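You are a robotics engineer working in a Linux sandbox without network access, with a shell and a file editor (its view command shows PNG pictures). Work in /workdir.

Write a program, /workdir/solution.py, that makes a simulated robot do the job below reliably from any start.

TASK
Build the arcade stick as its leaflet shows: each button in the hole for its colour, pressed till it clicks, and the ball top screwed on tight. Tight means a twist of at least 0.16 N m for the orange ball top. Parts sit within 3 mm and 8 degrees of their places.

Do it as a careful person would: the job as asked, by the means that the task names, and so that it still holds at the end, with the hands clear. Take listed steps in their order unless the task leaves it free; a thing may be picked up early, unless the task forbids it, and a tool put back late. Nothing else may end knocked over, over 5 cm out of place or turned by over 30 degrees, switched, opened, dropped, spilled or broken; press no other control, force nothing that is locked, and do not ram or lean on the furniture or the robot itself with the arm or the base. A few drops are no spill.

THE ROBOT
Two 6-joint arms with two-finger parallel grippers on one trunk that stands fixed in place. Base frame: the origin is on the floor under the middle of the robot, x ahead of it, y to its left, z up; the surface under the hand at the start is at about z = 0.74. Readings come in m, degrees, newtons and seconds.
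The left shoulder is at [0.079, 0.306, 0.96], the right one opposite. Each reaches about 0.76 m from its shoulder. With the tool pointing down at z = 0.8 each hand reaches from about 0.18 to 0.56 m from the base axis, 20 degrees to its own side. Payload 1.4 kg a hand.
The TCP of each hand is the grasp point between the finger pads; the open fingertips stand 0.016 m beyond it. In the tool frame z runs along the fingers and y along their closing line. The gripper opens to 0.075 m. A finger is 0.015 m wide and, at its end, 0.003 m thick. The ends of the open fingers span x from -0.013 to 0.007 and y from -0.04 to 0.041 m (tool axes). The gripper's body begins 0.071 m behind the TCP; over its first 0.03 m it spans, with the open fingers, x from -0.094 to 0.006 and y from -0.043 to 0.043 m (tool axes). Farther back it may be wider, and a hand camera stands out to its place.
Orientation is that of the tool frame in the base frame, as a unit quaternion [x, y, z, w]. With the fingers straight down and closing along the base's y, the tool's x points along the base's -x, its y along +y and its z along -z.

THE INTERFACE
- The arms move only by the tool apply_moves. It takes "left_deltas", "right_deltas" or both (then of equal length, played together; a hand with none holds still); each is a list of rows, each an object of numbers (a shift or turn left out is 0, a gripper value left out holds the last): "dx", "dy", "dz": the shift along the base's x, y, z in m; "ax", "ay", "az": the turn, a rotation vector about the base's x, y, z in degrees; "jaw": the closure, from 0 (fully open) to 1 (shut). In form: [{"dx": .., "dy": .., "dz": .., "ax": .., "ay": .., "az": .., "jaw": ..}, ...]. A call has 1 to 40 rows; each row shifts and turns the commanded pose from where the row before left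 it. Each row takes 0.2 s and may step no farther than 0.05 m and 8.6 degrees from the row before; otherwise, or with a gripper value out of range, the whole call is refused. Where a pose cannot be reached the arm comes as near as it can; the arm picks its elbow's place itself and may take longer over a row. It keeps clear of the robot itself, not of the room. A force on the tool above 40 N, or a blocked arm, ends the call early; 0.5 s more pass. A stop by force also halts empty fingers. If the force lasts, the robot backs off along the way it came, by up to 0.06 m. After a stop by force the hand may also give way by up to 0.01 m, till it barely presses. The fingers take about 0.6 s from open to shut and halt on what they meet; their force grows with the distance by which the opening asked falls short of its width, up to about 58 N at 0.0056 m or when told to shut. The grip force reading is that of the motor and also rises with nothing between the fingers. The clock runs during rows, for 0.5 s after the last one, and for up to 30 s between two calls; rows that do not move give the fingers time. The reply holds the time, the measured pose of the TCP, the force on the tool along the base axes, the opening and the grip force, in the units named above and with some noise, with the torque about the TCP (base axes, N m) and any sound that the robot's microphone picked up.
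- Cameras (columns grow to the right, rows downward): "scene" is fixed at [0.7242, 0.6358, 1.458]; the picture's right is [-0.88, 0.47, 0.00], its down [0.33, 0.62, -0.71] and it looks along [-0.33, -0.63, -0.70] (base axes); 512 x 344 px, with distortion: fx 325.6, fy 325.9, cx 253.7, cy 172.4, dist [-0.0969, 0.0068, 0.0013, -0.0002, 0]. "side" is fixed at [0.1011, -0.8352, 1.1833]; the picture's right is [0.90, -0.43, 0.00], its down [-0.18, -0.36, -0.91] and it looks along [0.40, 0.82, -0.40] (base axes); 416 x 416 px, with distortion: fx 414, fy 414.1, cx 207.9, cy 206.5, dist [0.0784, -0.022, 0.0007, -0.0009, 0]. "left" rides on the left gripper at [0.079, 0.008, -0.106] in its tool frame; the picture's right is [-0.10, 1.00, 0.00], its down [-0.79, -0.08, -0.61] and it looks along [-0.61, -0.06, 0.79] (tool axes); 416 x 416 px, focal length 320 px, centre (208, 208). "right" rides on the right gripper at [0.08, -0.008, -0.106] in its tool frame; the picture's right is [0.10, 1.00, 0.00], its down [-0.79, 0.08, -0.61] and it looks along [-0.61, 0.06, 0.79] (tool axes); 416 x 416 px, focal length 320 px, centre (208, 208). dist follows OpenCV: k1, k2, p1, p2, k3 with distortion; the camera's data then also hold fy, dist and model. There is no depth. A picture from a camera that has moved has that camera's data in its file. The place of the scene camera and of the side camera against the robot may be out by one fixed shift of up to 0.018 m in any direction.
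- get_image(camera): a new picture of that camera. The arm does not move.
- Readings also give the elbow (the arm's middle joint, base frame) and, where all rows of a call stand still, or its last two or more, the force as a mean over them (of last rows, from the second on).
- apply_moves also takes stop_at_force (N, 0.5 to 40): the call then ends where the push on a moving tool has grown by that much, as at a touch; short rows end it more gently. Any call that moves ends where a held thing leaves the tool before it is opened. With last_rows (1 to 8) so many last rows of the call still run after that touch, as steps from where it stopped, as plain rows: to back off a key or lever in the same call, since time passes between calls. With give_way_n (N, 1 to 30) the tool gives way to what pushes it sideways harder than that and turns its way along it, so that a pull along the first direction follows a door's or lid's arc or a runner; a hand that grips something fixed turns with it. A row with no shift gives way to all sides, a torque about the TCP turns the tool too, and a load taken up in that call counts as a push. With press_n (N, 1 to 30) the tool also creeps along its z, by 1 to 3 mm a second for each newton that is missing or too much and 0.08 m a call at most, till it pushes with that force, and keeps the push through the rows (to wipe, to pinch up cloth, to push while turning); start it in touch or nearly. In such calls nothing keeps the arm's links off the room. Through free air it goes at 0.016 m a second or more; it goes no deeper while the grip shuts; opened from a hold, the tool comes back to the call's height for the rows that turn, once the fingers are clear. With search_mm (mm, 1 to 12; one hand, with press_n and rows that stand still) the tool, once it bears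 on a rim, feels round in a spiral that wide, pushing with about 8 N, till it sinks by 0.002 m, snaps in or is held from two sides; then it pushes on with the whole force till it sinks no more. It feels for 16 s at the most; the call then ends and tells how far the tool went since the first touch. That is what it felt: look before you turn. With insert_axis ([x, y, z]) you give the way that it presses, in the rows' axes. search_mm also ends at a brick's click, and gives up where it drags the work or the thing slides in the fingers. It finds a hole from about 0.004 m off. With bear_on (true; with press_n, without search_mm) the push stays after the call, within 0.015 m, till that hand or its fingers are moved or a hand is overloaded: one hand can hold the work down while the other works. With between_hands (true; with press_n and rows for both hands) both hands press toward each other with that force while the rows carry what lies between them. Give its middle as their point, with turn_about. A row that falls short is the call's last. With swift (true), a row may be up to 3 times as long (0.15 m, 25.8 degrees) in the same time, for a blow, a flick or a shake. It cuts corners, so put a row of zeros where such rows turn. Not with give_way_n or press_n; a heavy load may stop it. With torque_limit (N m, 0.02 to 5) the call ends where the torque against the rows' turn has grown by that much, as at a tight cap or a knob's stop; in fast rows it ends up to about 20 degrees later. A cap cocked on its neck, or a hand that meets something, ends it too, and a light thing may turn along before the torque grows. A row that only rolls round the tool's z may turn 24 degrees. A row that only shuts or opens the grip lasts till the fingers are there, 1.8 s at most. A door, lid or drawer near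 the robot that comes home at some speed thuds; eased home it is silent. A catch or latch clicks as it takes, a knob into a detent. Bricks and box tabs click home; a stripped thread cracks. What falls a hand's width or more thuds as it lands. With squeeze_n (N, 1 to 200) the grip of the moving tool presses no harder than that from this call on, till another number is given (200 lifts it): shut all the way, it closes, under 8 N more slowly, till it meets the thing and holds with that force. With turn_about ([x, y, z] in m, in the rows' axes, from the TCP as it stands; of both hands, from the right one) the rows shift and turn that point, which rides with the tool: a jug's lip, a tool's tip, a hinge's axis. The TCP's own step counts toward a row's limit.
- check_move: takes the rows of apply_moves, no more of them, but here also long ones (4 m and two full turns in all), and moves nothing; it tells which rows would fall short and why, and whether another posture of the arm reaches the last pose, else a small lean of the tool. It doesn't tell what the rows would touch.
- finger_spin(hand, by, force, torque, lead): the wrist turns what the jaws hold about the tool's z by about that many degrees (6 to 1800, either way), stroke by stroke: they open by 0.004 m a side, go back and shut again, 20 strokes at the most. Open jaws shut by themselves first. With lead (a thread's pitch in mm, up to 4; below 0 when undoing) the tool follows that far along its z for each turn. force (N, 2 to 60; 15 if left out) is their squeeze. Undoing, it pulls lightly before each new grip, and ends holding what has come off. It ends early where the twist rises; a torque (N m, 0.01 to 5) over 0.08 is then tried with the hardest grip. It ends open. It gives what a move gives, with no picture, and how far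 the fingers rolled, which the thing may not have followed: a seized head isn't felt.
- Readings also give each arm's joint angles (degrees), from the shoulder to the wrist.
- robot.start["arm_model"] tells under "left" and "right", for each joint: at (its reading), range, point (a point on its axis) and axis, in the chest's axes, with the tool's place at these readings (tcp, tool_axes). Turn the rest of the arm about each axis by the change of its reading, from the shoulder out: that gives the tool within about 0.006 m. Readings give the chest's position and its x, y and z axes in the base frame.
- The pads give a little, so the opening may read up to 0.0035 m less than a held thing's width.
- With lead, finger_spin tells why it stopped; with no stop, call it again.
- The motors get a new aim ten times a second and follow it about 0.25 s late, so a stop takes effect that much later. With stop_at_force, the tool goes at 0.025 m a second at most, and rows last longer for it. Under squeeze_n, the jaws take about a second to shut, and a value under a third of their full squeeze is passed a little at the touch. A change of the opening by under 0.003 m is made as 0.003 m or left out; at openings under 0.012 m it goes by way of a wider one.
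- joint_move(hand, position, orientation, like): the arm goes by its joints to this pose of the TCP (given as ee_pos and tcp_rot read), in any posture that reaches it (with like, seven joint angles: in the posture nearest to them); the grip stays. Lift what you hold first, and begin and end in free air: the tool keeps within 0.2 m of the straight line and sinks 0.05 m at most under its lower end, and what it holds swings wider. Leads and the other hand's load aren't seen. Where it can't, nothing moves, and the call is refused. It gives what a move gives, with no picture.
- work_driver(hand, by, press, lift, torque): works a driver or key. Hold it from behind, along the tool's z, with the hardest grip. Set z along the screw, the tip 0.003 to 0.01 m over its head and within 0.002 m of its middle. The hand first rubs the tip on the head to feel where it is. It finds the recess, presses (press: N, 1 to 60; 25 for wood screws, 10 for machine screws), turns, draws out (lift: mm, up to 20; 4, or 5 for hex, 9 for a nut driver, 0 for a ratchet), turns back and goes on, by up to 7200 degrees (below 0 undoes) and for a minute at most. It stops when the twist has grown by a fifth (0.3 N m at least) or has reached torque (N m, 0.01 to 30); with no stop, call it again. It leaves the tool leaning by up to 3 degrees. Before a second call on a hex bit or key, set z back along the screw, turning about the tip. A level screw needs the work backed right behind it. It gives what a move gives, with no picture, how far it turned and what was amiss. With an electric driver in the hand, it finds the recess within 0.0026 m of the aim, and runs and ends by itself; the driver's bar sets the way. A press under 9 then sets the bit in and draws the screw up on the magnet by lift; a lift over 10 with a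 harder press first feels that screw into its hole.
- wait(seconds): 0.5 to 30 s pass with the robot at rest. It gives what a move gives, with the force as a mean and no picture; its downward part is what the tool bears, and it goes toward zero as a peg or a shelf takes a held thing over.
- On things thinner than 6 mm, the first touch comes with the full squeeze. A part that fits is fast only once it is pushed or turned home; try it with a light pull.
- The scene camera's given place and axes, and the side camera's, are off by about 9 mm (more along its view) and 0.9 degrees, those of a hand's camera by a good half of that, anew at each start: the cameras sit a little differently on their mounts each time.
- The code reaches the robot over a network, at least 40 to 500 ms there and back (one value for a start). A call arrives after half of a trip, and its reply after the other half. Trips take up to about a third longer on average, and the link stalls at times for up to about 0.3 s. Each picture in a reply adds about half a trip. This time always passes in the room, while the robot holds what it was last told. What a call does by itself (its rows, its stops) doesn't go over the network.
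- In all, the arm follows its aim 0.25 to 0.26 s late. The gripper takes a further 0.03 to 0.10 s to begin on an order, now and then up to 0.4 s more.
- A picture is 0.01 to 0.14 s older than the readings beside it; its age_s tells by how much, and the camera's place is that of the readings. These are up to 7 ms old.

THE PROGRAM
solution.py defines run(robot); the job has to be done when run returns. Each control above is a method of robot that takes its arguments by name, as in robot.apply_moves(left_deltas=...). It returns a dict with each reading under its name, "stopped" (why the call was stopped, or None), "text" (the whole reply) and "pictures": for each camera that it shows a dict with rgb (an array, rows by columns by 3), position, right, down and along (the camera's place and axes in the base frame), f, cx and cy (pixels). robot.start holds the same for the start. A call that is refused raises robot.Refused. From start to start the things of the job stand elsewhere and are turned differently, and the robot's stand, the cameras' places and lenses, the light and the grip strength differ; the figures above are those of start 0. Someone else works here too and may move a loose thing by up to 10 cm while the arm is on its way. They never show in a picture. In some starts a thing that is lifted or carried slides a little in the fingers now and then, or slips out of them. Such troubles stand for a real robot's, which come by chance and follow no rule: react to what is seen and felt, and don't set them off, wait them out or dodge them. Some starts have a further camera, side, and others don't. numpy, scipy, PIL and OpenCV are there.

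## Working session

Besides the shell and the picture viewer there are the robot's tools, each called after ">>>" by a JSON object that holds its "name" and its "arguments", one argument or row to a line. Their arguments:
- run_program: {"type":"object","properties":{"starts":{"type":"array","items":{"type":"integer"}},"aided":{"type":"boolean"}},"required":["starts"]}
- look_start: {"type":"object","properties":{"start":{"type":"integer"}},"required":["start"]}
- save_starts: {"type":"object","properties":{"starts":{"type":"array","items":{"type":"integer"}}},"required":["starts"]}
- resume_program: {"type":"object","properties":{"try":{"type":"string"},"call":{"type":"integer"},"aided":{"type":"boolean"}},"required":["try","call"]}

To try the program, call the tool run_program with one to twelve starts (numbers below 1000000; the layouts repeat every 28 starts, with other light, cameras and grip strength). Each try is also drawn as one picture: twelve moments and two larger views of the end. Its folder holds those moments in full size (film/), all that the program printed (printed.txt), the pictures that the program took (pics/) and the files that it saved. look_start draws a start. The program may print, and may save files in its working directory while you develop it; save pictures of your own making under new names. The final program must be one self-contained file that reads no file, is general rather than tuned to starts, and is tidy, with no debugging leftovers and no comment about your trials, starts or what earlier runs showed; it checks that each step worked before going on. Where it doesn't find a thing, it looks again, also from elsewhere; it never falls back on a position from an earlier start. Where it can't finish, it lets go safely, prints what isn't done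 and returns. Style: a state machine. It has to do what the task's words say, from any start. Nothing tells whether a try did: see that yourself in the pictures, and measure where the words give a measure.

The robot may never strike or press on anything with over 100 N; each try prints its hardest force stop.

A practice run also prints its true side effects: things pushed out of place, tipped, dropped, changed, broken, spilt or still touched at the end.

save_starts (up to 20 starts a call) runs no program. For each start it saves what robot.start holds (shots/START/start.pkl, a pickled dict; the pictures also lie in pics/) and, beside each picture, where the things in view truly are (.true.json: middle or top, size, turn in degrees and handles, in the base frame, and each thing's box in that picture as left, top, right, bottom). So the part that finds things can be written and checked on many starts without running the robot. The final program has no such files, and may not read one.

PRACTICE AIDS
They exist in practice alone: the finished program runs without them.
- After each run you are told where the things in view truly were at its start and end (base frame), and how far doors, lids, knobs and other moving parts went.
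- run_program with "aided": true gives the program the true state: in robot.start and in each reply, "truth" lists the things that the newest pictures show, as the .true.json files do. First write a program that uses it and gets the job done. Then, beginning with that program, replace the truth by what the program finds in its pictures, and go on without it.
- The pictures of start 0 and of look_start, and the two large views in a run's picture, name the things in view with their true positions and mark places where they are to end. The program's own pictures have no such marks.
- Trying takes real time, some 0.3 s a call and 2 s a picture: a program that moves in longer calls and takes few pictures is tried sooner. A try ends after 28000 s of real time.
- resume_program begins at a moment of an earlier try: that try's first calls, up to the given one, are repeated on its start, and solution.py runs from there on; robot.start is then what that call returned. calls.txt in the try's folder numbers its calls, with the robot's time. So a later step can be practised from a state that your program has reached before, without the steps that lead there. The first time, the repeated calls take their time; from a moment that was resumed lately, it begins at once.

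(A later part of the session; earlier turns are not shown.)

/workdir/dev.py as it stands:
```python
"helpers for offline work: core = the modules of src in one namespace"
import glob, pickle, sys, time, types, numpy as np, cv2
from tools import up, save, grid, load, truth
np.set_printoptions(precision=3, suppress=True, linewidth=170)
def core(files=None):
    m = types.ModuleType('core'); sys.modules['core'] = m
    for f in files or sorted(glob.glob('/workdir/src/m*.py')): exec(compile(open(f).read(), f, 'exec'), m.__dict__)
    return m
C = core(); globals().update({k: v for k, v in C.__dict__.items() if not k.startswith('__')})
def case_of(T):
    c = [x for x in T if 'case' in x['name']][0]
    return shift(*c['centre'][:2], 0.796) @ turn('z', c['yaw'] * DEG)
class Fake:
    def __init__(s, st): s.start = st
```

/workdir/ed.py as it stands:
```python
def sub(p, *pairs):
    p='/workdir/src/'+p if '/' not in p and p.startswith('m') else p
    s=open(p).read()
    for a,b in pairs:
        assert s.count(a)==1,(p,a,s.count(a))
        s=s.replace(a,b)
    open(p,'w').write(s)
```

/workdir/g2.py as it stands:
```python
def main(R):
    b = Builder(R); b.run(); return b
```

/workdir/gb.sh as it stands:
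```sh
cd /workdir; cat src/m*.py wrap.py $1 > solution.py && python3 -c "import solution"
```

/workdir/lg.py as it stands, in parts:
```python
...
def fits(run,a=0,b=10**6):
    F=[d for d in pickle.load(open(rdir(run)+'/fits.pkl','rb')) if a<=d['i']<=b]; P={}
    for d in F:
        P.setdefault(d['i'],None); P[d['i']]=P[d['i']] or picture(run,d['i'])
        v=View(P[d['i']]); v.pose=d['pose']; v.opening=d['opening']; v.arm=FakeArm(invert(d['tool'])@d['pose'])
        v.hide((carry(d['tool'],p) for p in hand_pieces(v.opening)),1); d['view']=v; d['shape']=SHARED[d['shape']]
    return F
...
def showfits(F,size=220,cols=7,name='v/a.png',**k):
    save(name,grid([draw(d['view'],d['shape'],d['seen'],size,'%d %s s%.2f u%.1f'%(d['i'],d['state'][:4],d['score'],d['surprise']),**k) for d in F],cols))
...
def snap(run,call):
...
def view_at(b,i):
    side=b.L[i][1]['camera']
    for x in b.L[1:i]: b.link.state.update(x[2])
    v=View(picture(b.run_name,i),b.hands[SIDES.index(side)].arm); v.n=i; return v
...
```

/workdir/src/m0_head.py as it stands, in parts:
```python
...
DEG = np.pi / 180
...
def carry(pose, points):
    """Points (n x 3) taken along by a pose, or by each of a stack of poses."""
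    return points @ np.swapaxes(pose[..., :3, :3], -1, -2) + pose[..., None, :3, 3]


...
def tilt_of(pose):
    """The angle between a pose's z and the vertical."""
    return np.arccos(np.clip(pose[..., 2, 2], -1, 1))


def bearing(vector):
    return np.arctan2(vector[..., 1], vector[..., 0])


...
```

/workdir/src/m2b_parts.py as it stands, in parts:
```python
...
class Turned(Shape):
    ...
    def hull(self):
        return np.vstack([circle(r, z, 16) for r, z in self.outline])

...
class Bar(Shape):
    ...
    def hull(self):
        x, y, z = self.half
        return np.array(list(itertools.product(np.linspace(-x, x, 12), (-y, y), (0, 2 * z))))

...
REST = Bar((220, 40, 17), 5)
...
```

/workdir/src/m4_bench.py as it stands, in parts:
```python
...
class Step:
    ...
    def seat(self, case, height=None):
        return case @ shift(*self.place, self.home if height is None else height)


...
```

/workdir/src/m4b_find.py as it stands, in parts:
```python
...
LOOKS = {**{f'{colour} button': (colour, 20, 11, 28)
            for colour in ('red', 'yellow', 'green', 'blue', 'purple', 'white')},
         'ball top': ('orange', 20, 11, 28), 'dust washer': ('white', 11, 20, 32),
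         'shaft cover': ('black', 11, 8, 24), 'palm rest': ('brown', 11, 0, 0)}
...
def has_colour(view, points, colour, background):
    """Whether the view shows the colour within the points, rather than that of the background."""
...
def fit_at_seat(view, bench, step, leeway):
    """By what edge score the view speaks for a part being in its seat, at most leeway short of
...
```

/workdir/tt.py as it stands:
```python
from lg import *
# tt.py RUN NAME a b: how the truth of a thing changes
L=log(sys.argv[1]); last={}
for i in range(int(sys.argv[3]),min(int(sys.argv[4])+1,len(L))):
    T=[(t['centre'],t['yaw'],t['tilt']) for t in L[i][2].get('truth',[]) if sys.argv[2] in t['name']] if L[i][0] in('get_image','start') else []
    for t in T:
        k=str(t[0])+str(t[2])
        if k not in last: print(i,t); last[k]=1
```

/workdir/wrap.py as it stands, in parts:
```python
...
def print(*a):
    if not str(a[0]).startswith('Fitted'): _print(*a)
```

```bash
cd /workdir && sed -n 175,700p src/m6_builder.py
```

```text
        if shape is REST and shows_underside(views, fit.pose):
            fit.pose = fit.pose @ shift(z=shape.height) @ turn('x', np.pi)
        if shape is BALL:
            axis = -find_hole(views, self.bench, part.place, foot)
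            turned = turn('z', bearing(axis)) @ turn('y', np.arctan2(length(axis[:2]), axis[2]))
            fit.pose = shape.resting(shift(*part.place) @ turned @ shift(*-shape.middle),
                                     ground(self.bench, part.place[:2]))
        return self.plan

    def plan(self):
        bench, step, part = self.bench, self.step, self.part
        if self.slides[self.progress] < MOST_SLIDES and self.awkward_steps():
            self.slides[self.progress] += 1
            return self.make_room
        tilt = tilt_of(part.guess.pose)
        self.transfer = plan_transfer(
            self.arms, step, part.guess.pose, step.seat(bench.case, step.release),
            lambda: spots_for(bench, part, lying=tilt > 45 * DEG), bench.solids(part),
            direct=part.shape is not BALL or tilt < DEG)
        if self.transfer.cost == np.inf:
            bench.loose.remove(part)
            raise Setback(f'the {part.name} is out of reach')
        return self.pick

    def awkwardness(self, step, bench):
        """The cost of the harder end of a step: taking its part, or holding it at its seat."""
        part = self.part if step is self.step else next(
            (part for part in bench.loose if part.name == step.name), None)
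        poses = [step.seat(bench.case, step.release)] + ([part.guess.pose] if part else [])
        return max(min((holding_costs(arm, step.shape, pose, bench.solids(part))[0]
                        + grasp_costs(arm, step.shape)).min() for arm in self.arms)
                   for pose in poses)

    def awkward_steps(self):
        """The steps for which the case had better stand elsewhere. It is best slid by its bare
        shaft, and never by the ball, so the steps after the cover are thought of in time."""
        steps = {COVER: self.bench.steps, REST: []}.get(self.step.shape, [self.step])
        return [step for step in steps if self.awkwardness(step, self.bench) > AWKWARD]

    def make_room(self):
        """Slides the case a little, if that brings a part or its seat within reach."""
        bench, steps = self.bench, self.awkward_steps()
        self.home = bench.case if self.home is None else self.home

        def cost(way):
            moved = bench.with_case(dragged(bench.case, way))
            step = step_between(self.home, moved.case)
            gap = min(moved.case_solid().distance(carry(part.guess.pose, part.shape.hull())).min()
                      for part in bench.loose)
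            too_far = length(step[:3]) > MOST_SHIFT or length(step[3:]) > MOST_SWING
            if way.any() and (too_far or gap < 6 * MM):
                return np.inf
            return (sum(min(self.awkwardness(step, moved), 30) for step in steps)
                    + length(way) / (20 * MM) + (2 + 6 * max(1 - gap / (20 * MM), 0)) * way.any())

        ways = np.vstack([np.zeros(3)] + [circle(far * MM, 0, 18) for far in (8, 18, 28, 38)])
        way = min(ways, key=cost)
        covered = self.step.shape in (WASHER, BALL)
        height, beyond = (38 * MM, 12 * MM) if covered else (24 * MM, 6 * MM)
        handle = carry(bench.case, np.r_[STICK, height][None])[0]
        touch = plan_touch(self.arms, handle, beyond, SHAFT_OPENING, bench.solids())
        if not way.any() or touch is None:
            self.slides[self.progress] = MOST_SLIDES
            return self.plan
        self.use(touch[0]).drag(touch[1], way)
        bench.case = dragged(bench.case, way)
        return self.plan if self.sees_case(bench.case) else self.look_around

    def pick(self):
        self.use(self.transfer.arm).take(self.part, self.transfer.take)
        return self.bring if self.transfer.spot is None else self.hand_over

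    def hand_over(self):
        """Sets the part down where it can be taken in a better way."""
        tool = plan_delivery(self.hand.arm, self.hand.part, self.transfer.spot, self.bench.solids())
        if tool is None:
            return self.put_aside
        self.hand.set_down(tool)
        return self.choose

    def put_aside(self):
        hand, bench = self.hand, self.bench
        for lying in (False, True):
            spots = spots_for(bench, hand.part, lying)
            tool = plan_delivery(hand.arm, hand.part, spots, bench.solids())
            if tool is not None:
                hand.set_down(tool)
                return self.reassess
        raise Setback(f'there is no place for the {hand.part.name}')

    # -- fitting it

    def bring(self):
        hand, step = self.hand, self.step
        seat = step.seat(self.bench.case, step.release)
        tool = plan_delivery(hand.arm, hand.part, seat, self.bench.solids(), step.care)
        if self.insertions[hand.part] >= 2 and step.shape is BALL:
            hand.try_other_foot()
        if tool is None or self.insertions[hand.part] >= 2:
            return self.put_aside
        self.insertions[hand.part] += 1
        self.focus, self.touched = seat[:3, 3], True
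        hand.insert(step, tool)
        return self.inspect

    def seated(self, leeway, evidence=0.0):
        """Whether the views, on top of the evidence given, speak for the part being in its seat.
        If it is seen askew there, it is noted as loose."""
        step, fits = self.step, []
        for view in itertools.chain([self.hand.look()], self.views_of_seat()):
            lead, askew = fit_at_seat(view, self.bench, step, leeway)
            evidence += lead
            if evidence > 0.08:
                break
            fits += filter(None, [askew])
        if evidence <= 0 and len(fits) > 1 and step.shape is not BALL:
            self.bench.loose.append(Part(step.name, step.shape, most_typical(fits), studied=True))
        return evidence > 0

    def views_of_seat(self):
        place = self.step.seat(self.bench.case)[:3, 3]
        yield from self.hand_for(place).views_of(place, 0.17, 3)

    def inspect(self):
        if not self.seated(self.step.leeway):
            raise Setback(f'the {self.step.name} is not in its seat')
        return self.secure

    def secure(self):
        ways = {BIG_BUTTON: self.press, SMALL_BUTTON: self.press, BALL: self.screw}
        return ways.get(self.step.shape, self.tick_off)

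    def press(self):
        step = self.step
        cap = step.seat(self.bench.case)[:3, 3] + (step.shape.height + MM) * UP
        touch = plan_touch(self.arms, cap, FINGERTIP, 0, self.bench.solids())
        if touch is None or not self.use(touch[0]).press(touch[1]):
            raise Setback(f'the {step.name} has not clicked')
        return self.tick_off

    def screw(self):
        step = self.step
        centre = step.seat(self.bench.case, (step.home + step.release) / 2)[:3, 3] + BALL.middle
        plan = plan_stroke(self.arms, centre, BALL_OPENING, self.bench.solids())
        if plan is None:
            raise Setback('no arm can turn the ball top')
        self.use(plan[0]).screw(plan[1])
        if not self.seated(0):
            raise Setback('the ball top is not down on the shaft')
        return self.tick_off

    def tick_off(self):
        print(f'Fitted: {self.step.name}.')
        self.bench.fitted.append(self.step)
        self.touched = False
        for hand in self.hands:
            hand.target, hand.arm.shunned = None, []
        return self.choose

    # -- when something has gone wrong

    def recover(self):
        """Gets the hand clear, and sees to it that the next try is made in another posture."""
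        hand = self.hand
        if hand.part and hand.has_lost():
            self.focus = hand.arm.pose[:3, 3]
        elif hand.target is not None:
            hand.arm.shunned.append(hand.target)
        hand.target = None
        hand.get_clear()
        return self.bring if hand.part else self.reassess

    def reassess(self):
        bench = self.bench
        if bench.terrain is None or bench.case is None or not self.sees_case(bench.case):
            return self.look_around
        return self.search

    def search(self):
        """Looks for a missing part: in its seat, round the place of the trouble, all over."""
        bench, step = self.bench, self.step
        if self.touched and step.name in bench.missing() and self.seated(step.leeway, -0.1):
            return self.secure
        if step.name in bench.missing():
            focus = np.r_[self.focus[:2], ground(bench, self.focus[:2])]
            views = list(self.hand_for(focus).views_of(focus, 0.28, 4))
            find_parts(views, bench, bench.missing(), habit=0.04)
        return self.look_around if step.name in bench.missing() else self.choose

    def finish(self):
        """Sets down what is held, gets the hands out of the way and tells what is not done."""
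        for action in (self.put_aside, self.put_aside, self.hand.lay_down):
            self.attempt(self.hand.get_clear)
            if self.hand.part is None:
                break
            self.attempt(action)
        for hand in self.hands:
            self.attempt(hand.park)
        left = ', '.join(step.name for step in self.bench.steps)
        print(f'Not done: {left}.' if left else 'The arcade stick is built.')


def run(robot):
    Builder(robot).run()
```

```bash
cd /workdir && for r in 211 212; do echo == $r; grep -v colour runs/050_start$r/trace.txt | grep -A22 "SETBACK the palm" | cut -c1-160; done; python3 tt.py 050_start211 rest 498 520;  python3 tt.py 050_start212 rest 569 590; python3 lg.py calls 050_start211 498 508;  python3 lg.py calls 050_start212 569 579
```

```text
== 211
507-514 inspect 5s 0.40/3.7 0.89/5.0 0.72/1.9 0.73/2.1 0.81/0.8 0.82/2.1 SETBACK the palm rest is not in its seat
514-517 recover 1s  
517-519 reassess 1s  
519-522 search 2s 0.76/4.0 0.78/1.2 0.86/1.0 0.87/1.4 
522-526 finish 2s  
== 212
578-585 inspect 5s 0.71/0.9 0.73/2.1 0.66/3.9 0.75/0.4 0.81/0.8 0.81/1.4 SETBACK the palm rest is not in its seat
585-588 recover 1s  
588-590 reassess 1s  
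590-595 search 3s 0.79/1.7 0.78/1.5 0.72/2.6 0.68/2.2 0.65/0.4 0.61/2.2 
595-599 finish 2s  
501 ([0.434, 0.196, 0.827], -139.0, 0)
508 ([0.432, 0.195, 0.804], -138.0, 0)
572 ([0.548, -0.04, 0.821], -144.0, 0)
579 ([0.547, -0.04, 0.804], -144.0, 0)
498 l 6 d [ 1.2 -0.5 50.1]  p [158.1 723.3 810.1] F [-0.3, -0.8, -1.0] Tz -0.01 w 39.4
499 l 35 d [ 273.  -531.8   30.8]  p [429.9 194.8 844.3] F [1.1, -0.3, -0.9] Tz -0.04 w 39.4
500 l 4 d [ 1.4 -0.9 -9.3]  p [432.8 194.4 839.1] F [-0.3, 0.9, -0.6] Tz 0.03 w 39.4
501 get_image
502 l 40 d [ -2.    3.6 -20.3]  p [431.3 195.4 817.6] F [-0.2, -0.6, -1.5] Tz -0.02 w 39.4
503 l 3 d [ 0.5  0.  -5.6]  p [431.8 195.8 817. ] F [-0.9, -1.5, 3.2] Tz 0.0 w 39.4
504 l 2 d [ 0.  -0.4 -1. ]  p [431.8 195.8 816.9] F [-1.1, -1.9, 2.7] Tz 0.0 w 39.4
505 l 1 d [ 0.5 -0.4  5.1]  p [431.6 195.4 817.2] F [0.2, 0.4, 1.5] Tz -0.04 w 39.4
506 l 1 d [0. 0. 0.] jaw 0.31 p [431.5 195.3 817.2] F [-0.1, 0.1, -0.1] Tz 0.01 w 51.5
507 l 6 d [-0.1 -0.5 50.3]  p [430.1 195.8 864.5] F [-1.8, -1.1, -0.3] Tz 0.01 w 51.5
508 get_image
569 r 6 d [-4.7  4.4 49.6]  p [ 326.9 -198.8  806.3] F [-1.1, -0.9, -0.7] Tz 0.01 w 39.3
570 r 36 d [192.4 140.6  40.1]  p [521.5 -58.9 848.4] F [2.7, 0.7, -0.9] Tz 0.0 w 39.3
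571 r 5 d [  1.7   2.5 -11.9]  p [523.1 -56.4 834.7] F [0.6, 0.5, -1.1] Tz -0.02 w 39.3
572 get_image
573 r 40 d [ -5.7  -4.5 -17.1]  p [522.1 -56.7 819.8] F [-0.8, 0.5, -1.0] Tz -0.05 w 39.3
574 r 2 d [ 0.3 -0.1 -3.1]  p [522.9 -57.8 818.7] F [-1.3, -0.9, 1.2] Tz 0.0 w 39.3
575 r 2 d [-0.5  1.   2. ]  p [522.4 -56.9 819.4] F [0.8, 0.6, -0.6] Tz -0.04 w 39.3
576 r 1 d [3.4 0.7 0. ]  p [522.6 -56.8 819.4] F [1.7, 0.9, 0.8] Tz 0.02 w 39.3
577 r 1 d [0. 0. 0.] jaw 0.31 p [522.5 -56.8 819.3] F [-0.2, -0.1, -0.2] Tz -0.03 w 52.5
578 r 6 d [ 0.1 -0.4 49.9]  p [522.3 -57.3 866.3] F [-1.0, 0.3, -1.3] Tz -0.01 w 52.5
579 get_image
```

```bash
cd /workdir && cat src/m5_hand.py
```

```text
# ---------------------------------------------------------------------------------------------
# What a hand can do

class Setback(Exception):
    """Something did not go as planned."""


HARDEST = 200              # N; asks for the gripper's full force
HELD_UP = 8                # N; an upward force that tells of something under the hand
STILL = np.zeros(6)
PROBE = 10 * MM            # how far a part is sent past a rim, to tell whether it follows
FEELING = 0.5              # N; the push with which a part feels its way in, for each mm of rubbing
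TWIST = 0.8 * DEG          # of the palm rest as it feels for its pegs, for each mm of rubbing
FINGERTIP = 16 * MM        # beyond the TCP
BALL_OPENING = BALL.width + 20 * MM
BALL_TORQUE = 0.3          # N m; well above the 0.16 that make the ball tight
MOST_BALL_TURNS = 7
SHAFT_OPENING = 32 * MM
DRAG_GIVE = 7 * MM         # by which the hand falls behind its readings as it slides the case
DRAG_LIFT = 0.3            # the upward share of that pull, which eases the case's feet

# By how much a part may have slid and turned in the fingers, how many poses are tried for that,
# and the edge score that it takes to believe it.
SLIPS = (0, 0, 30, 0), (3 * MM, 2.5 * DEG, 45, 0.1), (3 * MM, 10 * DEG, 90, 0.22)


class Hand:
    """An arm at work on the bench. The part that it holds has its guess in the tool's frame."""

    def __init__(self, arm, bench):
        self.arm, self.bench = arm, bench
        self.part, self.parked, self.tours = None, False, 0
        self.target = None         # the tool's pose at the work that it last set out for

    # -- getting about

    def look(self):
        reply = self.arm.link.call('get_image', camera=self.arm.side)
        return View(reply['pictures'][self.arm.side], self.arm)

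    def balls(self, opening=None):
        balls = hand_balls(self.arm, max(self.arm.opening, opening or 0))
        if self.part:
            points = carry(self.part.guess.pose, self.part.shape.hull())
            balls = np.vstack([balls, np.c_[points, np.zeros(len(points))]])
        return balls

    def expect(self, stopped):
        if stopped:
            raise Setback(f'the {self.arm.side} arm {stopped}')

    def travel(self, pose, opening=None):
        arm, self.parked = self.arm, False
        arm.get_in_step()
        for margin in (18 * MM, 8 * MM):
            path = find_path(arm, arm.q, arm.joints_for(pose), self.balls(opening),
                             self.bench.solids(), margin)
            if path is not None:
                break
        else:
            raise Setback(f'the {arm.side} arm finds no free way')
        self.expect(arm.follow(path, opening=opening))
        if not is_near(arm.command, arm.reading, 25 * MM, 6 * DEG):
            arm.in_step = False
            raise Setback(f'the {arm.side} arm falls short')

    def come_above(self, tool, opening=None, height=HOVER):
        self.target = tool
        self.travel(shift(*way_up(tool) * height) @ tool, opening)

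    def way_out(self, height):
        """Joint readings that lift the tool as far as the arm reaches; where the robot's body is
        in the way, they draw it back along the fingers."""
        arm, pose, paths = self.arm, self.arm.pose, []
        for way in (way_up(pose), unit(UP - pose[:3, 2]), -pose[:3, 2]):
            q = arm.joints_for(rigid(np.eye(3), np.linspace(0, height, 6)[:, None] * way) @ pose)
            q = q[:max(np.cumprod(arm.slack(q) > 0).sum(), 2)]
            paths.append((clearance(arm, q[1:], self.balls(), ROBOT_BODY, 0).min(), q))
        return max(paths, key=lambda path: min(path[0], -2 * MM))[1]

    def rise(self, height=HOVER):
        self.expect(self.arm.follow(self.way_out(height)))

    def station(self, heading, reach, height, pitch):
        """A pose of the tool round the arm's base; the heading counts toward the arm's own side."""
        heading *= np.sign(self.arm.chain.base[1]) * DEG
        place = self.arm.chain.base + [reach * np.cos(heading), reach * np.sin(heading), height]
        return tool_pose(place, heading, pitch * DEG)

    def park(self):
        if not self.parked:
            self.travel(self.station(60, 0.24, 1.0, 0))
            self.parked = True

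    def views_from(self, poses):
        """Looks from those of the poses that the hand can get to."""
        for pose in poses:
            try:
                self.travel(pose, None if self.part else FULL_OPENING)
            except Setback:
                continue
            yield self.look()

    def views_of(self, target, nearest, count):
        self.tours += 1
        return self.views_from(vantages(self.arm, self.balls(FULL_OPENING), self.bench.solids(),
                                        target, nearest, count, self.tours))

    def survey(self, swing):
        """Looks all round from high up; swing (degrees) turns the whole tour."""
        rounds = (0.25, 0.95, -17), (0.24, 1.03, 6), (0.41, 0.97, 12)
        return self.views_from(self.station(heading + swing, *pose)
                               for k, pose in enumerate(rounds)
                               for heading in range(100 - 12 * k, -55, -35)[::(-1) ** k])

    def get_clear(self):
        """Lifts the hand off what it may touch, with its part if it still holds that freely."""
        if self.part and (self.has_lost() or self.part.shape is BALL and self.is_caught()):
            self.part = None
        if not self.part:
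            self.arm.grip(self.arm.opening + FINGER_ROOM * (self.arm.read('grip_force') > 2))
        self.arm.follow(self.way_out(np.clip(TABLE + 0.16 - self.arm.pose[2, 3], 0, 0.08)))

    # -- taking and leaving parts

    def watch(self, part, drift):
        """Measures a loose part anew; the camera may have drifted by these steps (columns)."""
        points = carry(part.guess.pose, part.shape.hull())
        view = unobstructed(self.look(), self.bench, points, part)
        drift = transfer(view.eye, part.guess.pose[:3, 3]) @ drift
        part.guess = part.guess.widened(drift * np.repeat([[1], [0]], 3, 0))
        if part.shape is not REST and view.shows(view.project(points), 2, BY_THING).mean() < 0.6:
            return
        fit = fit_part(view, part.shape, part.guess)
        outline = carry(fit.seen, part.shape.hull())
        coloured = has_colour(view, outline, LOOKS[part.name][0], 'wood')
        if fit.merit < (0.38 if part.shape is REST else 0.15 if coloured else 0.27):
            self.bench.loose.remove(part)
            raise Setback(f'the {part.name} is not where it was seen')
        part.guess = fit

    def take(self, part, tool):
        arm, shape = self.arm, part.shape
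        grasp, up = invert(part.guess.pose) @ tool, way_up(tool)
        self.come_above(tool, shape.width + FINGER_ROOM)
        self.watch(part, np.c_[arm.doubt(arm.q), columns(3 * MM, 3 * MM, 0, 0, 0, 0)])
        for height in (18 * MM, 0, 0, 0, 0):
            target = shift(*up * height) @ part.guess.pose @ grasp
            if length(target[:3, 3] - arm.pose[:3, 3]) > 2 * MM:
                self.expect(arm.descend(target, up if height else UP))
                self.watch(part, arm.play(arm.q))
            if arm.read('wrist_force')[2] > HELD_UP:
                break
        if length((part.guess.pose @ grasp - arm.pose)[:3, 3]) > 7 * MM:
            raise Setback(f'the hand does not get at the {part.name}')
        self.bench.loose.remove(part)
        self.expect(arm.grip(0, squeeze_n=HARDEST))
        if not shape.width / 2 < arm.opening < shape.width + 2 * MM:
            raise Setback(f'the fingers have missed the {part.name}')
        inside = squared(shape, part.guess.carried(invert(arm.pose)))
        self.part = Part(part.name, shape, loosened(shape, inside, 0.6 * MM, DEG))
        self.rise()

    def has_lost(self):
        return self.arm.opening < self.part.shape.width / 2

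    def held_in(self, view, blind=False):
        """The held part as the view shows it; failing that and if blind, as it is thought to be."""
        part, shape = self.part, self.part.shape
        if self.has_lost():
            raise Setback(f'the {part.name} has slipped out')
        fits, merits = [], []
        for slide, tilt, draws, handicap in SLIPS:
            guess = loosened(shape, part.guess, slide, tilt).carried(view.tool)
            fits.append(fit_part(view, shape, guess, draws))
            merits.append(fits[-1].merit - handicap)
        best = np.argmax(merits)
        if fits[best].score < 0.2:
            if blind:
                return part.guess.carried(view.tool)
            raise Setback(f'the {part.name} cannot be made out in the fingers')
        if best:
            part.guess = loosened(shape, fits[best].carried(invert(view.tool)), 0.6 * MM, DEG)
        return fits[best]

    def try_other_foot(self):
        """Takes another side of the held ball for the one with the hole, which may lie hidden."""
        guess = self.part.guess
        pitch = 45 * DEG * (tilt_of(guess.pose) > np.pi - 22 * DEG)
        turned = invert(tool_pose(np.zeros(3), 0, pitch))
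        guess.pose = shift(*self.part.place) @ turned @ shift(*-BALL.middle)

    def let_go(self):
        part, self.part = self.part, None
        self.expect(self.arm.grip(part.shape.width + FINGER_ROOM))
        self.rise()

    def lay_down(self):
        """Lowers the part on to whatever is under it, and lets go."""
        self.arm.descend(shift(z=TABLE - self.arm.pose[2, 3]) @ self.arm.pose, stop_at_force=5)
        self.let_go()

    def set_down(self, tool):
        """Sets the part on the table, where it would be with the tool at this pose."""
        arm, part = self.arm, self.part
        spot = tool @ part.guess.pose
        self.come_above(tool)
        view = self.look()
        inside = invert(view.tool) @ self.held_in(view, blind=True).pose
        self.expect(arm.descend(shift(z=-3 * MM) @ spot @ invert(inside)))
        left = displaced(spot, step_between(spot, arm.pose @ inside) * [1, 1, 0, 0, 0, 1])
        guess = Guess(left, columns(MM, MM, 0.5 * MM, 0, 0, 2 * DEG * (part.shape is REST)))
        steady = part.shape is REST or part.shape is not BALL and tilt_of(left) < DEG
        self.bench.loose.append(Part(part.name, part.shape, guess, studied=steady))
        self.let_go()

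    # -- fitting parts

    def aim(self, step):
        """Looks at the held part and the case. Returns the tool's pose, as a function of the
        part's height, that has the part above its seat."""
        view = self.look()
        held = self.held_in(view)
        case = case_in(view.without([carry(held.seen, step.shape.hull())]), self.bench)
        if case is None or case.sought > 30 and case.share < 0.5:
            raise Setback('the case is not where it was seen')
        likes = step.seat(case.pose, 0) @ step.shape.likes
        seat = likes[(likes[:, :3, :3] * held.pose[:3, :3]).sum((1, 2)).argmax()]
        if step.shape is not REST:
            seat = seat @ turn('z', bearing((invert(seat) @ held.pose)[:3, 0]))
        tool = seat @ invert(held.pose) @ view.tool
        q = self.arm.joints_for(shift(z=step.release) @ tool)[None]
        if self.arm.slack(q) < 0 or clearance(self.arm, q, hand_balls(self.arm, self.arm.opening),
                                              self.bench.solids()) < -3 * MM:
            raise Setback(f'the {step.name} has shifted too far in the fingers')
        return lambda height: shift(z=height) @ tool

    def feel_in(self, tool_at, rim, widths):
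        """Lowers the part on to a rim and, if need be, rubs it about there. True once past it."""
        arm, rows, inside = self.arm, np.arange(1, 41), self.part.guess.pose
        past = tool_at(rim - PROBE / 3)[2, 3]
        for width in widths:
            if width:
                swell = width * np.sin(rows * np.pi / 40)
                spiral = swell * MM * np.exp(2j * np.pi * rows / 7 + 1j * width)
                twists = swell * TWIST * (self.part.shape is REST) * np.sin(2 * np.pi * rows / 11)
                poses = tool_at(rim) @ inside @ turn('z', twists) @ invert(inside)
                poses = shift(spiral.real, spiral.imag) @ poses
                self.expect(arm.bear(poses, -FEELING * width * UP))
            self.expect(arm.descend(tool_at(rim - PROBE)))
            if arm.pose[2, 3] < past:
                return True
            if width == widths[0]:
                past = min(past, arm.pose[2, 3] - PROBE / 4)
        return False

    def is_caught(self):
        """Whether the held part stays where it is under a light pull."""
        before = self.arm.pose
        self.expect(self.arm.go(shift(z=12 * MM) @ before, stride=3 * MM))
        return self.arm.pose[2, 3] - before[2, 3] < 4 * MM

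    def insert(self, step, tool):
        """Puts the part into its seat, where it would be let go with the tool at this pose."""
        arm, top = self.arm, step.rims[0]
        above = shift(z=top - step.release) @ tool
        self.come_above(tool, height=top - step.release + 25 * MM)
        for widths in ((0, 3, 4.5), (0, 4, 6), (0, 5, 7)):
            self.expect(arm.descend(shift(z=12 * MM) @ above))
            tool_at = self.aim(step)
            past = all(self.feel_in(tool_at, rim, widths[step.shape is REST:]) for rim in step.rims)
            if past or step.shape is BALL and self.is_caught():
                self.expect(arm.descend(tool_at(step.release)))
                return self.let_go()
            above = tool_at(top)
            self.expect(arm.go(shift(z=22 * MM) @ above, stride=5 * MM))
        raise Setback(f'the {step.name} does not go in')

    def press(self, tool):
        """Presses with the shut fingers, harder and harder. True once something has clicked."""
        arm = self.arm
        lowest_edge = np.clip(35 * MM * tool[2, 0], -6 * MM, 6 * MM)
        tool = tool @ shift(x=lowest_edge)
        self.come_above(tool, 0, 20 * MM)
        self.expect(arm.descend(tool))
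        arm.link.sounds.clear()
        for force in (15, 21, 28):
            ramp = force * np.r_[np.linspace(0, 1, 8), 1, 1, 0.6, 0.3, 0]
            self.expect(arm.bear(np.tile(tool, (len(ramp), 1, 1)), -ramp[:, None] * UP))
            if clicked := any('snap' in sound or 'click' in sound for sound in arm.link.sounds):
                break
        self.rise(35 * MM)
        return clicked

    def come_to(self, tool, opening):
        """Goes down to a pose that is meant against the case; returns the correction needed."""
        self.come_above(tool, opening)
        case = case_in(self.look(), self.bench)
        if case is None or case.sought > 30 and case.share < 0.5:
            raise Setback('the case is not where it was seen')
        correction = case.pose @ invert(self.bench.case)
        self.expect(self.arm.descend(correction @ tool))
        return correction

    def screw(self, stroke):
        """Turns the ball, stroke by stroke, till its twist stops two strokes in a row early on."""
        arm, reached, turned, stops = self.arm, len(stroke) // 2, 0, 0
        stroke = arm.joints_for(self.come_to(stroke[reached], BALL_OPENING) @ stroke)
        while stops < 2:
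            if turned > MOST_BALL_TURNS * 360 * DEG:
                raise Setback('the ball top does not get tight')
            arm.get_in_step()
            self.expect(arm.follow(stroke[:reached + 1:2][::-1], swing=8.3 * DEG))
            self.expect(arm.rows([STILL], opening=0, squeeze_n=HARDEST))
            if abs(arm.opening - BALL.width) > 6 * MM:
                raise Setback('the fingers have missed the ball top')
            stopped = arm.follow(stroke, torque_limit=BALL_TORQUE) or ''
            reached = length(stroke - arm.q).argmin()
            arm.grip(BALL_OPENING)
            if 'torque' not in stopped and 'left the tool' not in stopped:
                self.expect(stopped)
            stops = stops + 1 if 'torque' in stopped and reached * HEADING_STEP < 40 * DEG else 0
            turned += max(reached * HEADING_STEP, 40 * DEG)
        self.rise()

    def drag(self, tool, way):
        """Slides the case over the table by its shaft, pulling harder till it has come along."""
        arm = self.arm
        self.come_to(tool, SHAFT_OPENING)
        self.expect(arm.grip(0, squeeze_n=HARDEST))
        if not 3 * MM < arm.opening < 17 * MM:
            raise Setback('the fingers have missed the shaft')
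        start, way = arm.pose, way + DRAG_GIVE * unit(way)
        for force in np.arange(0, 20, 1.5):
            pull = force * (unit(way) + DRAG_LIFT * UP)
            self.expect(arm.bear((shift(*way) @ start)[None], pull, stride=3 * MM))
            if (arm.pose - start)[:3, 3] @ unit(way) > length(way) - 2 * MM:
                break
        self.expect(arm.grip(SHAFT_OPENING))
        self.rise()


def squared(shape, inside):
    """The guess at a part in the tool's frame, once the pads have centred and squared it."""
    middle, rotation = carry(inside.pose, shape.middle[None])[0], inside.pose[:3, :3]
    across = rotation @ unit(rotation[1] * shape.faces)
    swing = np.r_[0, -middle[1], 0, np.cross(across, [0, 1, 0])]
    swing = transfer(middle, inside.pose[:3, 3]) @ swing
    return Guess(displaced(inside.pose, swing), inside.doubt * np.c_[[1, 0, 1, 1, 1, 1]])


def loosened(shape, inside, slide, tilt):
    """The guess at a held part that may have slid between the pads and turned about their line."""
    pivot = transfer(carry(inside.pose, shape.middle[None])[0], inside.pose[:3, 3])
    return inside.widened(columns(slide, min(slide, 0.3 * MM), slide, 0, 0, 0),
                          pivot @ columns(0, 0, 0, min(tilt, DEG / 2), tilt, min(tilt, DEG / 2)))
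```

```bash
cd /workdir && grep -n "def fit_at_seat" -B2 -A62 src/m4b_find.py; python3 - <<'E'
from lg import *
F=fits('050_start211',507,514)+fits('050_start212',578,585)
print(len(F)); 
for d in F: print(d['i'],'%.2f %.1f'%(d['score'],d['surprise']),(d['seen'][:3,3]*1e3).round(1),round(bearing(d['seen'][:3,0])/DEG,1),round(tilt_of(d['seen'])/DEG,1))
showfits(F[:21],size=260,cols=7)
E
```

```text
326-
327-
328:def fit_at_seat(view, bench, step, leeway):
329-    """By what edge score the view speaks for a part being in its seat, at most leeway short of
330-    home; and if it rather shows the part hanging above that, how."""
331-    height, head, colour = step.home + leeway / 2, step.shape.head, LOOKS[step.name][0]
332-    points = carry(step.seat(bench.case, height), head.hull())
333-    case = case_in(view.without([points]), bench)
334-    if case is None or not view.shows(view.project(points), 2).mean() > 0.3:
335-        return 0, None
336-    view, slack = unobstructed(view, bench, points), 0.6 * MM if case.matched > 40 else 1.2 * MM
337-    play = columns(*leeway / 3 * UP + slack, 0, 0, DEG / 2 * (head is REST))
338-    home = fit_part(view, head, Guess(step.seat(case.pose, height), play), draws=4)
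339-    askew = fit_part(view, head, hanging_guess(step, case.pose), draws=150)
340-    for fit in (home, askew):
341-        fit.score *= has_colour(view, carry(fit.seen, head.hull()), colour, 'white')
342-    plain = home.score > (0.5 if head is REST else 0.28) and home.surprise < 4
343-    if 'button' in step.name and colour in HUES:
344-        view = view.without(solid.corners() for solid in bench.on_case())
345-        plain = plain and not sticks_out(view, carry(home.seen, head.hull()), colour)
346-    blends = head is COVER and unit(view.eye - points[0])[2] > 0.9      # from above, it looks grey
347-    lead = min(home.score - askew.merit + 0.1, 0.12 if plain else 0 if blends else -0.05)
348-    askew.pose = bench.case @ invert(case.pose) @ askew.pose
349-    return lead, askew if lead < 0.05 and askew.score > 0.4 else None
350-
351-
352-def room_on_table(solids):
353-    """For each cell of the map, its distance from the solids just above the table."""
354-    points = map_at(TABLE + 10 * MM)
355-    return reduce(np.minimum, (solid.distance(points) for solid in solids))
356-
357-
358-def hull_of(cells):
359-    """The cells of the map within the convex hull of some."""
360-    hull = np.zeros(cells.shape, np.uint8)
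361-    return cv2.fillConvexPoly(hull, cv2.convexHull(np.int32(np.argwhere(cells)[:, ::-1])), 1) > 0
362-
363-
364-def log_colours(view, points):
365-    return np.log(sample(view.rgb, view.project(points), cv2.INTER_LINEAR) + 8)
366-
367-
368-def usual_colour(views, bench, points):
369-    """The logarithms of the colour that the views mostly show at the points."""
370-    logs = np.vstack([log_colours(view, points[None])[0][in_sight(view, points, bench)]
371-                      for view in views])
372-    return np.median(logs - logs[:, 1:2], 0) + np.median(logs[:, 1])
373-
374-
375-def white_balance(views, bench):
376-    """The gains for a camera's colours with which its views show the case's top as grey."""
377-    top = map_at(TABLE + CASE_HEIGHT + MM)[beyond_case(bench, MAP_POINTS) < 0]
378-    colour = np.exp(usual_colour(views, bench, top)) - 8
379-    return colour.mean() / colour
380-
381-
382-class Terrain:
383-    """Where the table is bare, and how high the things that are no part of the job may be."""
384-
385-    def __init__(self, views, bench):
386-        room = room_on_table(bench.things())
387-        known, points = room < 18 * MM, map_at(TABLE)
388-        self.firm = hull_of(known)         # between things that stand on it, the table is there
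389-        usual = {arm: usual_colour([view for view in views if view.arm is arm], bench,
390-                                   points[self.firm][::7]) for arm in {view.arm for view in views}}
16
508 0.75 0.7 [431.6 194.8 796.8] 41.7 0.0
508 0.83 3.1 [432.4 191.8 798.4] 42.2 0.2
510 0.40 3.7 [437.6 195.2 795.6] 43.0 3.7
510 0.89 5.0 [433.3 195.  795.8] 41.5 0.8
512 0.72 1.9 [433.  196.1 796.6] 41.8 0.5
512 0.73 2.1 [432.  194.6 797.2] 41.7 2.5
514 0.81 0.8 [432.6 196.1 796.1] 41.9 0.0
514 0.82 2.1 [431.7 197.  797.1] 41.9 1.1
579 0.73 1.7 [545.7 -41.5 797. ] 36.5 1.0
579 0.71 3.6 [546.7 -43.8 800.3] 36.4 2.0
581 0.71 0.9 [544.4 -40.6 797.6] 36.6 0.5
581 0.73 2.1 [544.4 -40.5 796.7] 36.6 0.7
583 0.66 3.9 [545.9 -40.1 796.1] 38.2 1.6
583 0.75 0.4 [546.6 -40.9 796.7] 36.5 0.1
585 0.81 0.8 [545.6 -39.5 795.6] 36.6 0.2
585 0.81 1.4 [545.6 -39.5 795.6] 36.6 0.4
```

View /workdir/v/a.png

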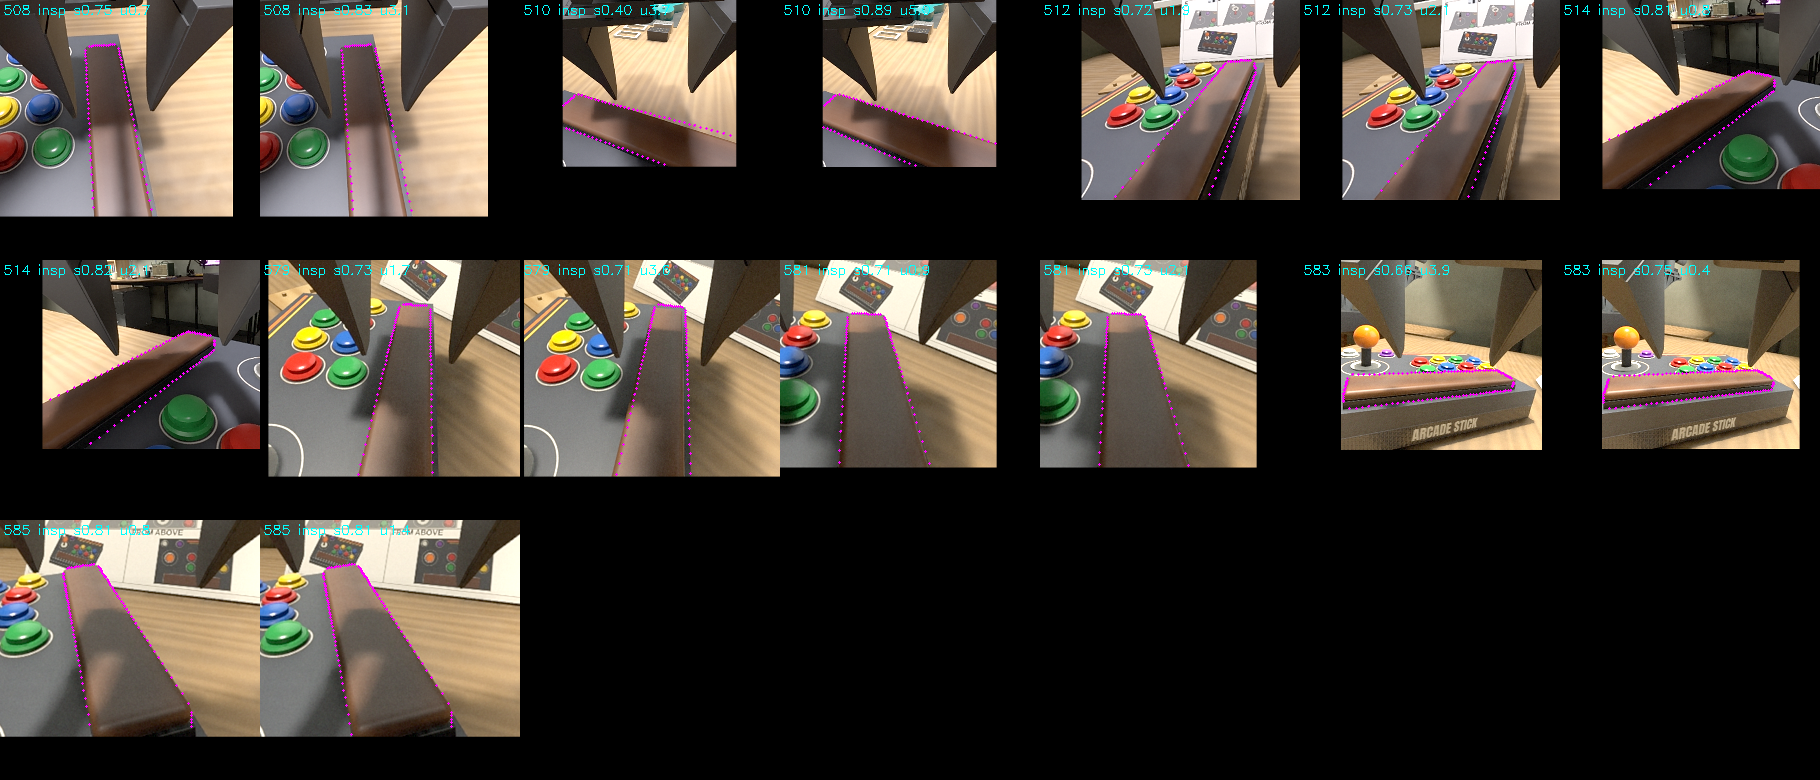

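```bash
cd /workdir && grep -n "def has_colour" -A22 src/m*.py | cut -d- -f3- ; python3 - <<'E'
from lg import *
for run,c,idx in (('050_start211',507,(508,510,512,514)),('050_start212',578,(579,581,583,585))):
    b=snap(run,c)
    for i in idx:
        v=view_at(b,i); st=b.step
        lead,ask=fit_at_seat(v,b.bench,st,0)
        print(run,i,st.name,round(lead,2),has_colour(v,carry(st.seat(b.bench.case),REST.hull()),LOOKS[st.name][0],'white'))
E
```

```text
src/m4b_find.py:174:def has_colour(view, points, colour, background):
    """Whether the view shows the colour within the points, rather than that of the background."""
    inside = silhouette(view, points)
    around = cv2.dilate(inside, np.ones((25, 25))) - inside
    inside, around = (view.rgb[mask > view.hidden] for mask in (inside, around))
    if not len(inside) or not len(around):
        return False
    logs = np.log(np.median(inside, 0) + 8)
    contrast = logs.mean() - np.log(np.percentile(around, 30) + 8)
    if colour in (background, 'black'):
        return contrast > 0.2 if colour == background else contrast < -0.15
    own, other = (length(logs[::2] - logs[1] - TINTS[name][:2]) for name in (colour, background))
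    return own < 1.4 * other


def fit_in_views(views, shape, guess, draws):
    """Fits a part to one view after the other; its score is then the mean over the views."""
    scores = []
    for view in views:
        blur = transfer(view.eye, guess.pose[:3, 3]) @ view.arm.doubt(view.q)
        guess = fit_part(view, shape, guess, draws, blur)
        scores.append(guess.merit)
        if max(scores) < 0.2 * len(scores):
050_start211 508 palm rest 0.06 True
050_start211 510 palm rest -0.28 True
050_start211 512 palm rest 0.11 True
050_start211 514 palm rest 0.11 True
050_start212 579 palm rest -0.05 False
050_start212 581 palm rest -0.05 False
050_start212 583 palm rest 0.01 True
050_start212 585 palm rest -0.05 False
```

```bash
cd /workdir && python3 - <<'E'
from ed import sub
sub('m4b_find.py', ("""        fit.score *= has_colour(view, carry(fit.seen, head.hull()), colour, 'white')
""","""        fit.score *= head is REST or has_colour(view, carry(fit.seen, head.hull()), colour, 'white')
"""),
("""    lead = min(home.score - askew.merit + 0.1, 0.12 if plain else 0 if blends else -0.05)
""","""    lead = np.clip(home.score - askew.merit + 0.1, -0.18, 0.12 if plain else 0 if blends else -0.05)
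"""))
E
python3 lint.py; sh gb.sh g2.py; python3 lg.py calls 050_start214 351 364
```

```text
unused globals {'button_step', 'run', '_'}
unused attrs set()
unused methods set()
long [] trailing [] lines 2804 blank3 0
351 get_image
352 l 18 d [ 86.6 111.7 -78.8] jaw 0.65 p [643.3 172.9 820.7] F [-3.0, 1.1, -0.1] Tz 0.04 w 25.8
353 get_image
354 l 13 d [  8.9   0.8 -31.8]  p [652.1 174.3 792. ] F [-0.8, 0.4, 0.1] Tz 0.0 w 25.8
355 get_image
356 l 9 d [  5.6  -3.1 -20.5]  p [659.1 171.6 770.7] F [0.7, -0.1, -0.2] Tz 0.01 w 25.8
357 get_image
358 l 2 d [-1.3 -1.6  0.6]  p [657.8 170.8 768.3] F [0.7, -0.7, 0.1] Tz -0.05 w 25.8
359 get_image
360 l 2 d [ 0.  -1.3  2.8]  p [655.6 170.8 767.6] F [-2.3, -0.3, 0.2] Tz 0.0 w 25.8
361 get_image
362 l 2 d [ 2.7 -0.6  3.5]  p [661.5 168.7 778.9] F [-1.9, 0.5, 0.0] Tz 0.06 w 25.8
363 get_image
364 l 1 d [1.8 0.5 4.4]  p [662.6 168.9 779.8] F [0.1, -0.8, 0.0] Tz -0.02 w 25.8
```

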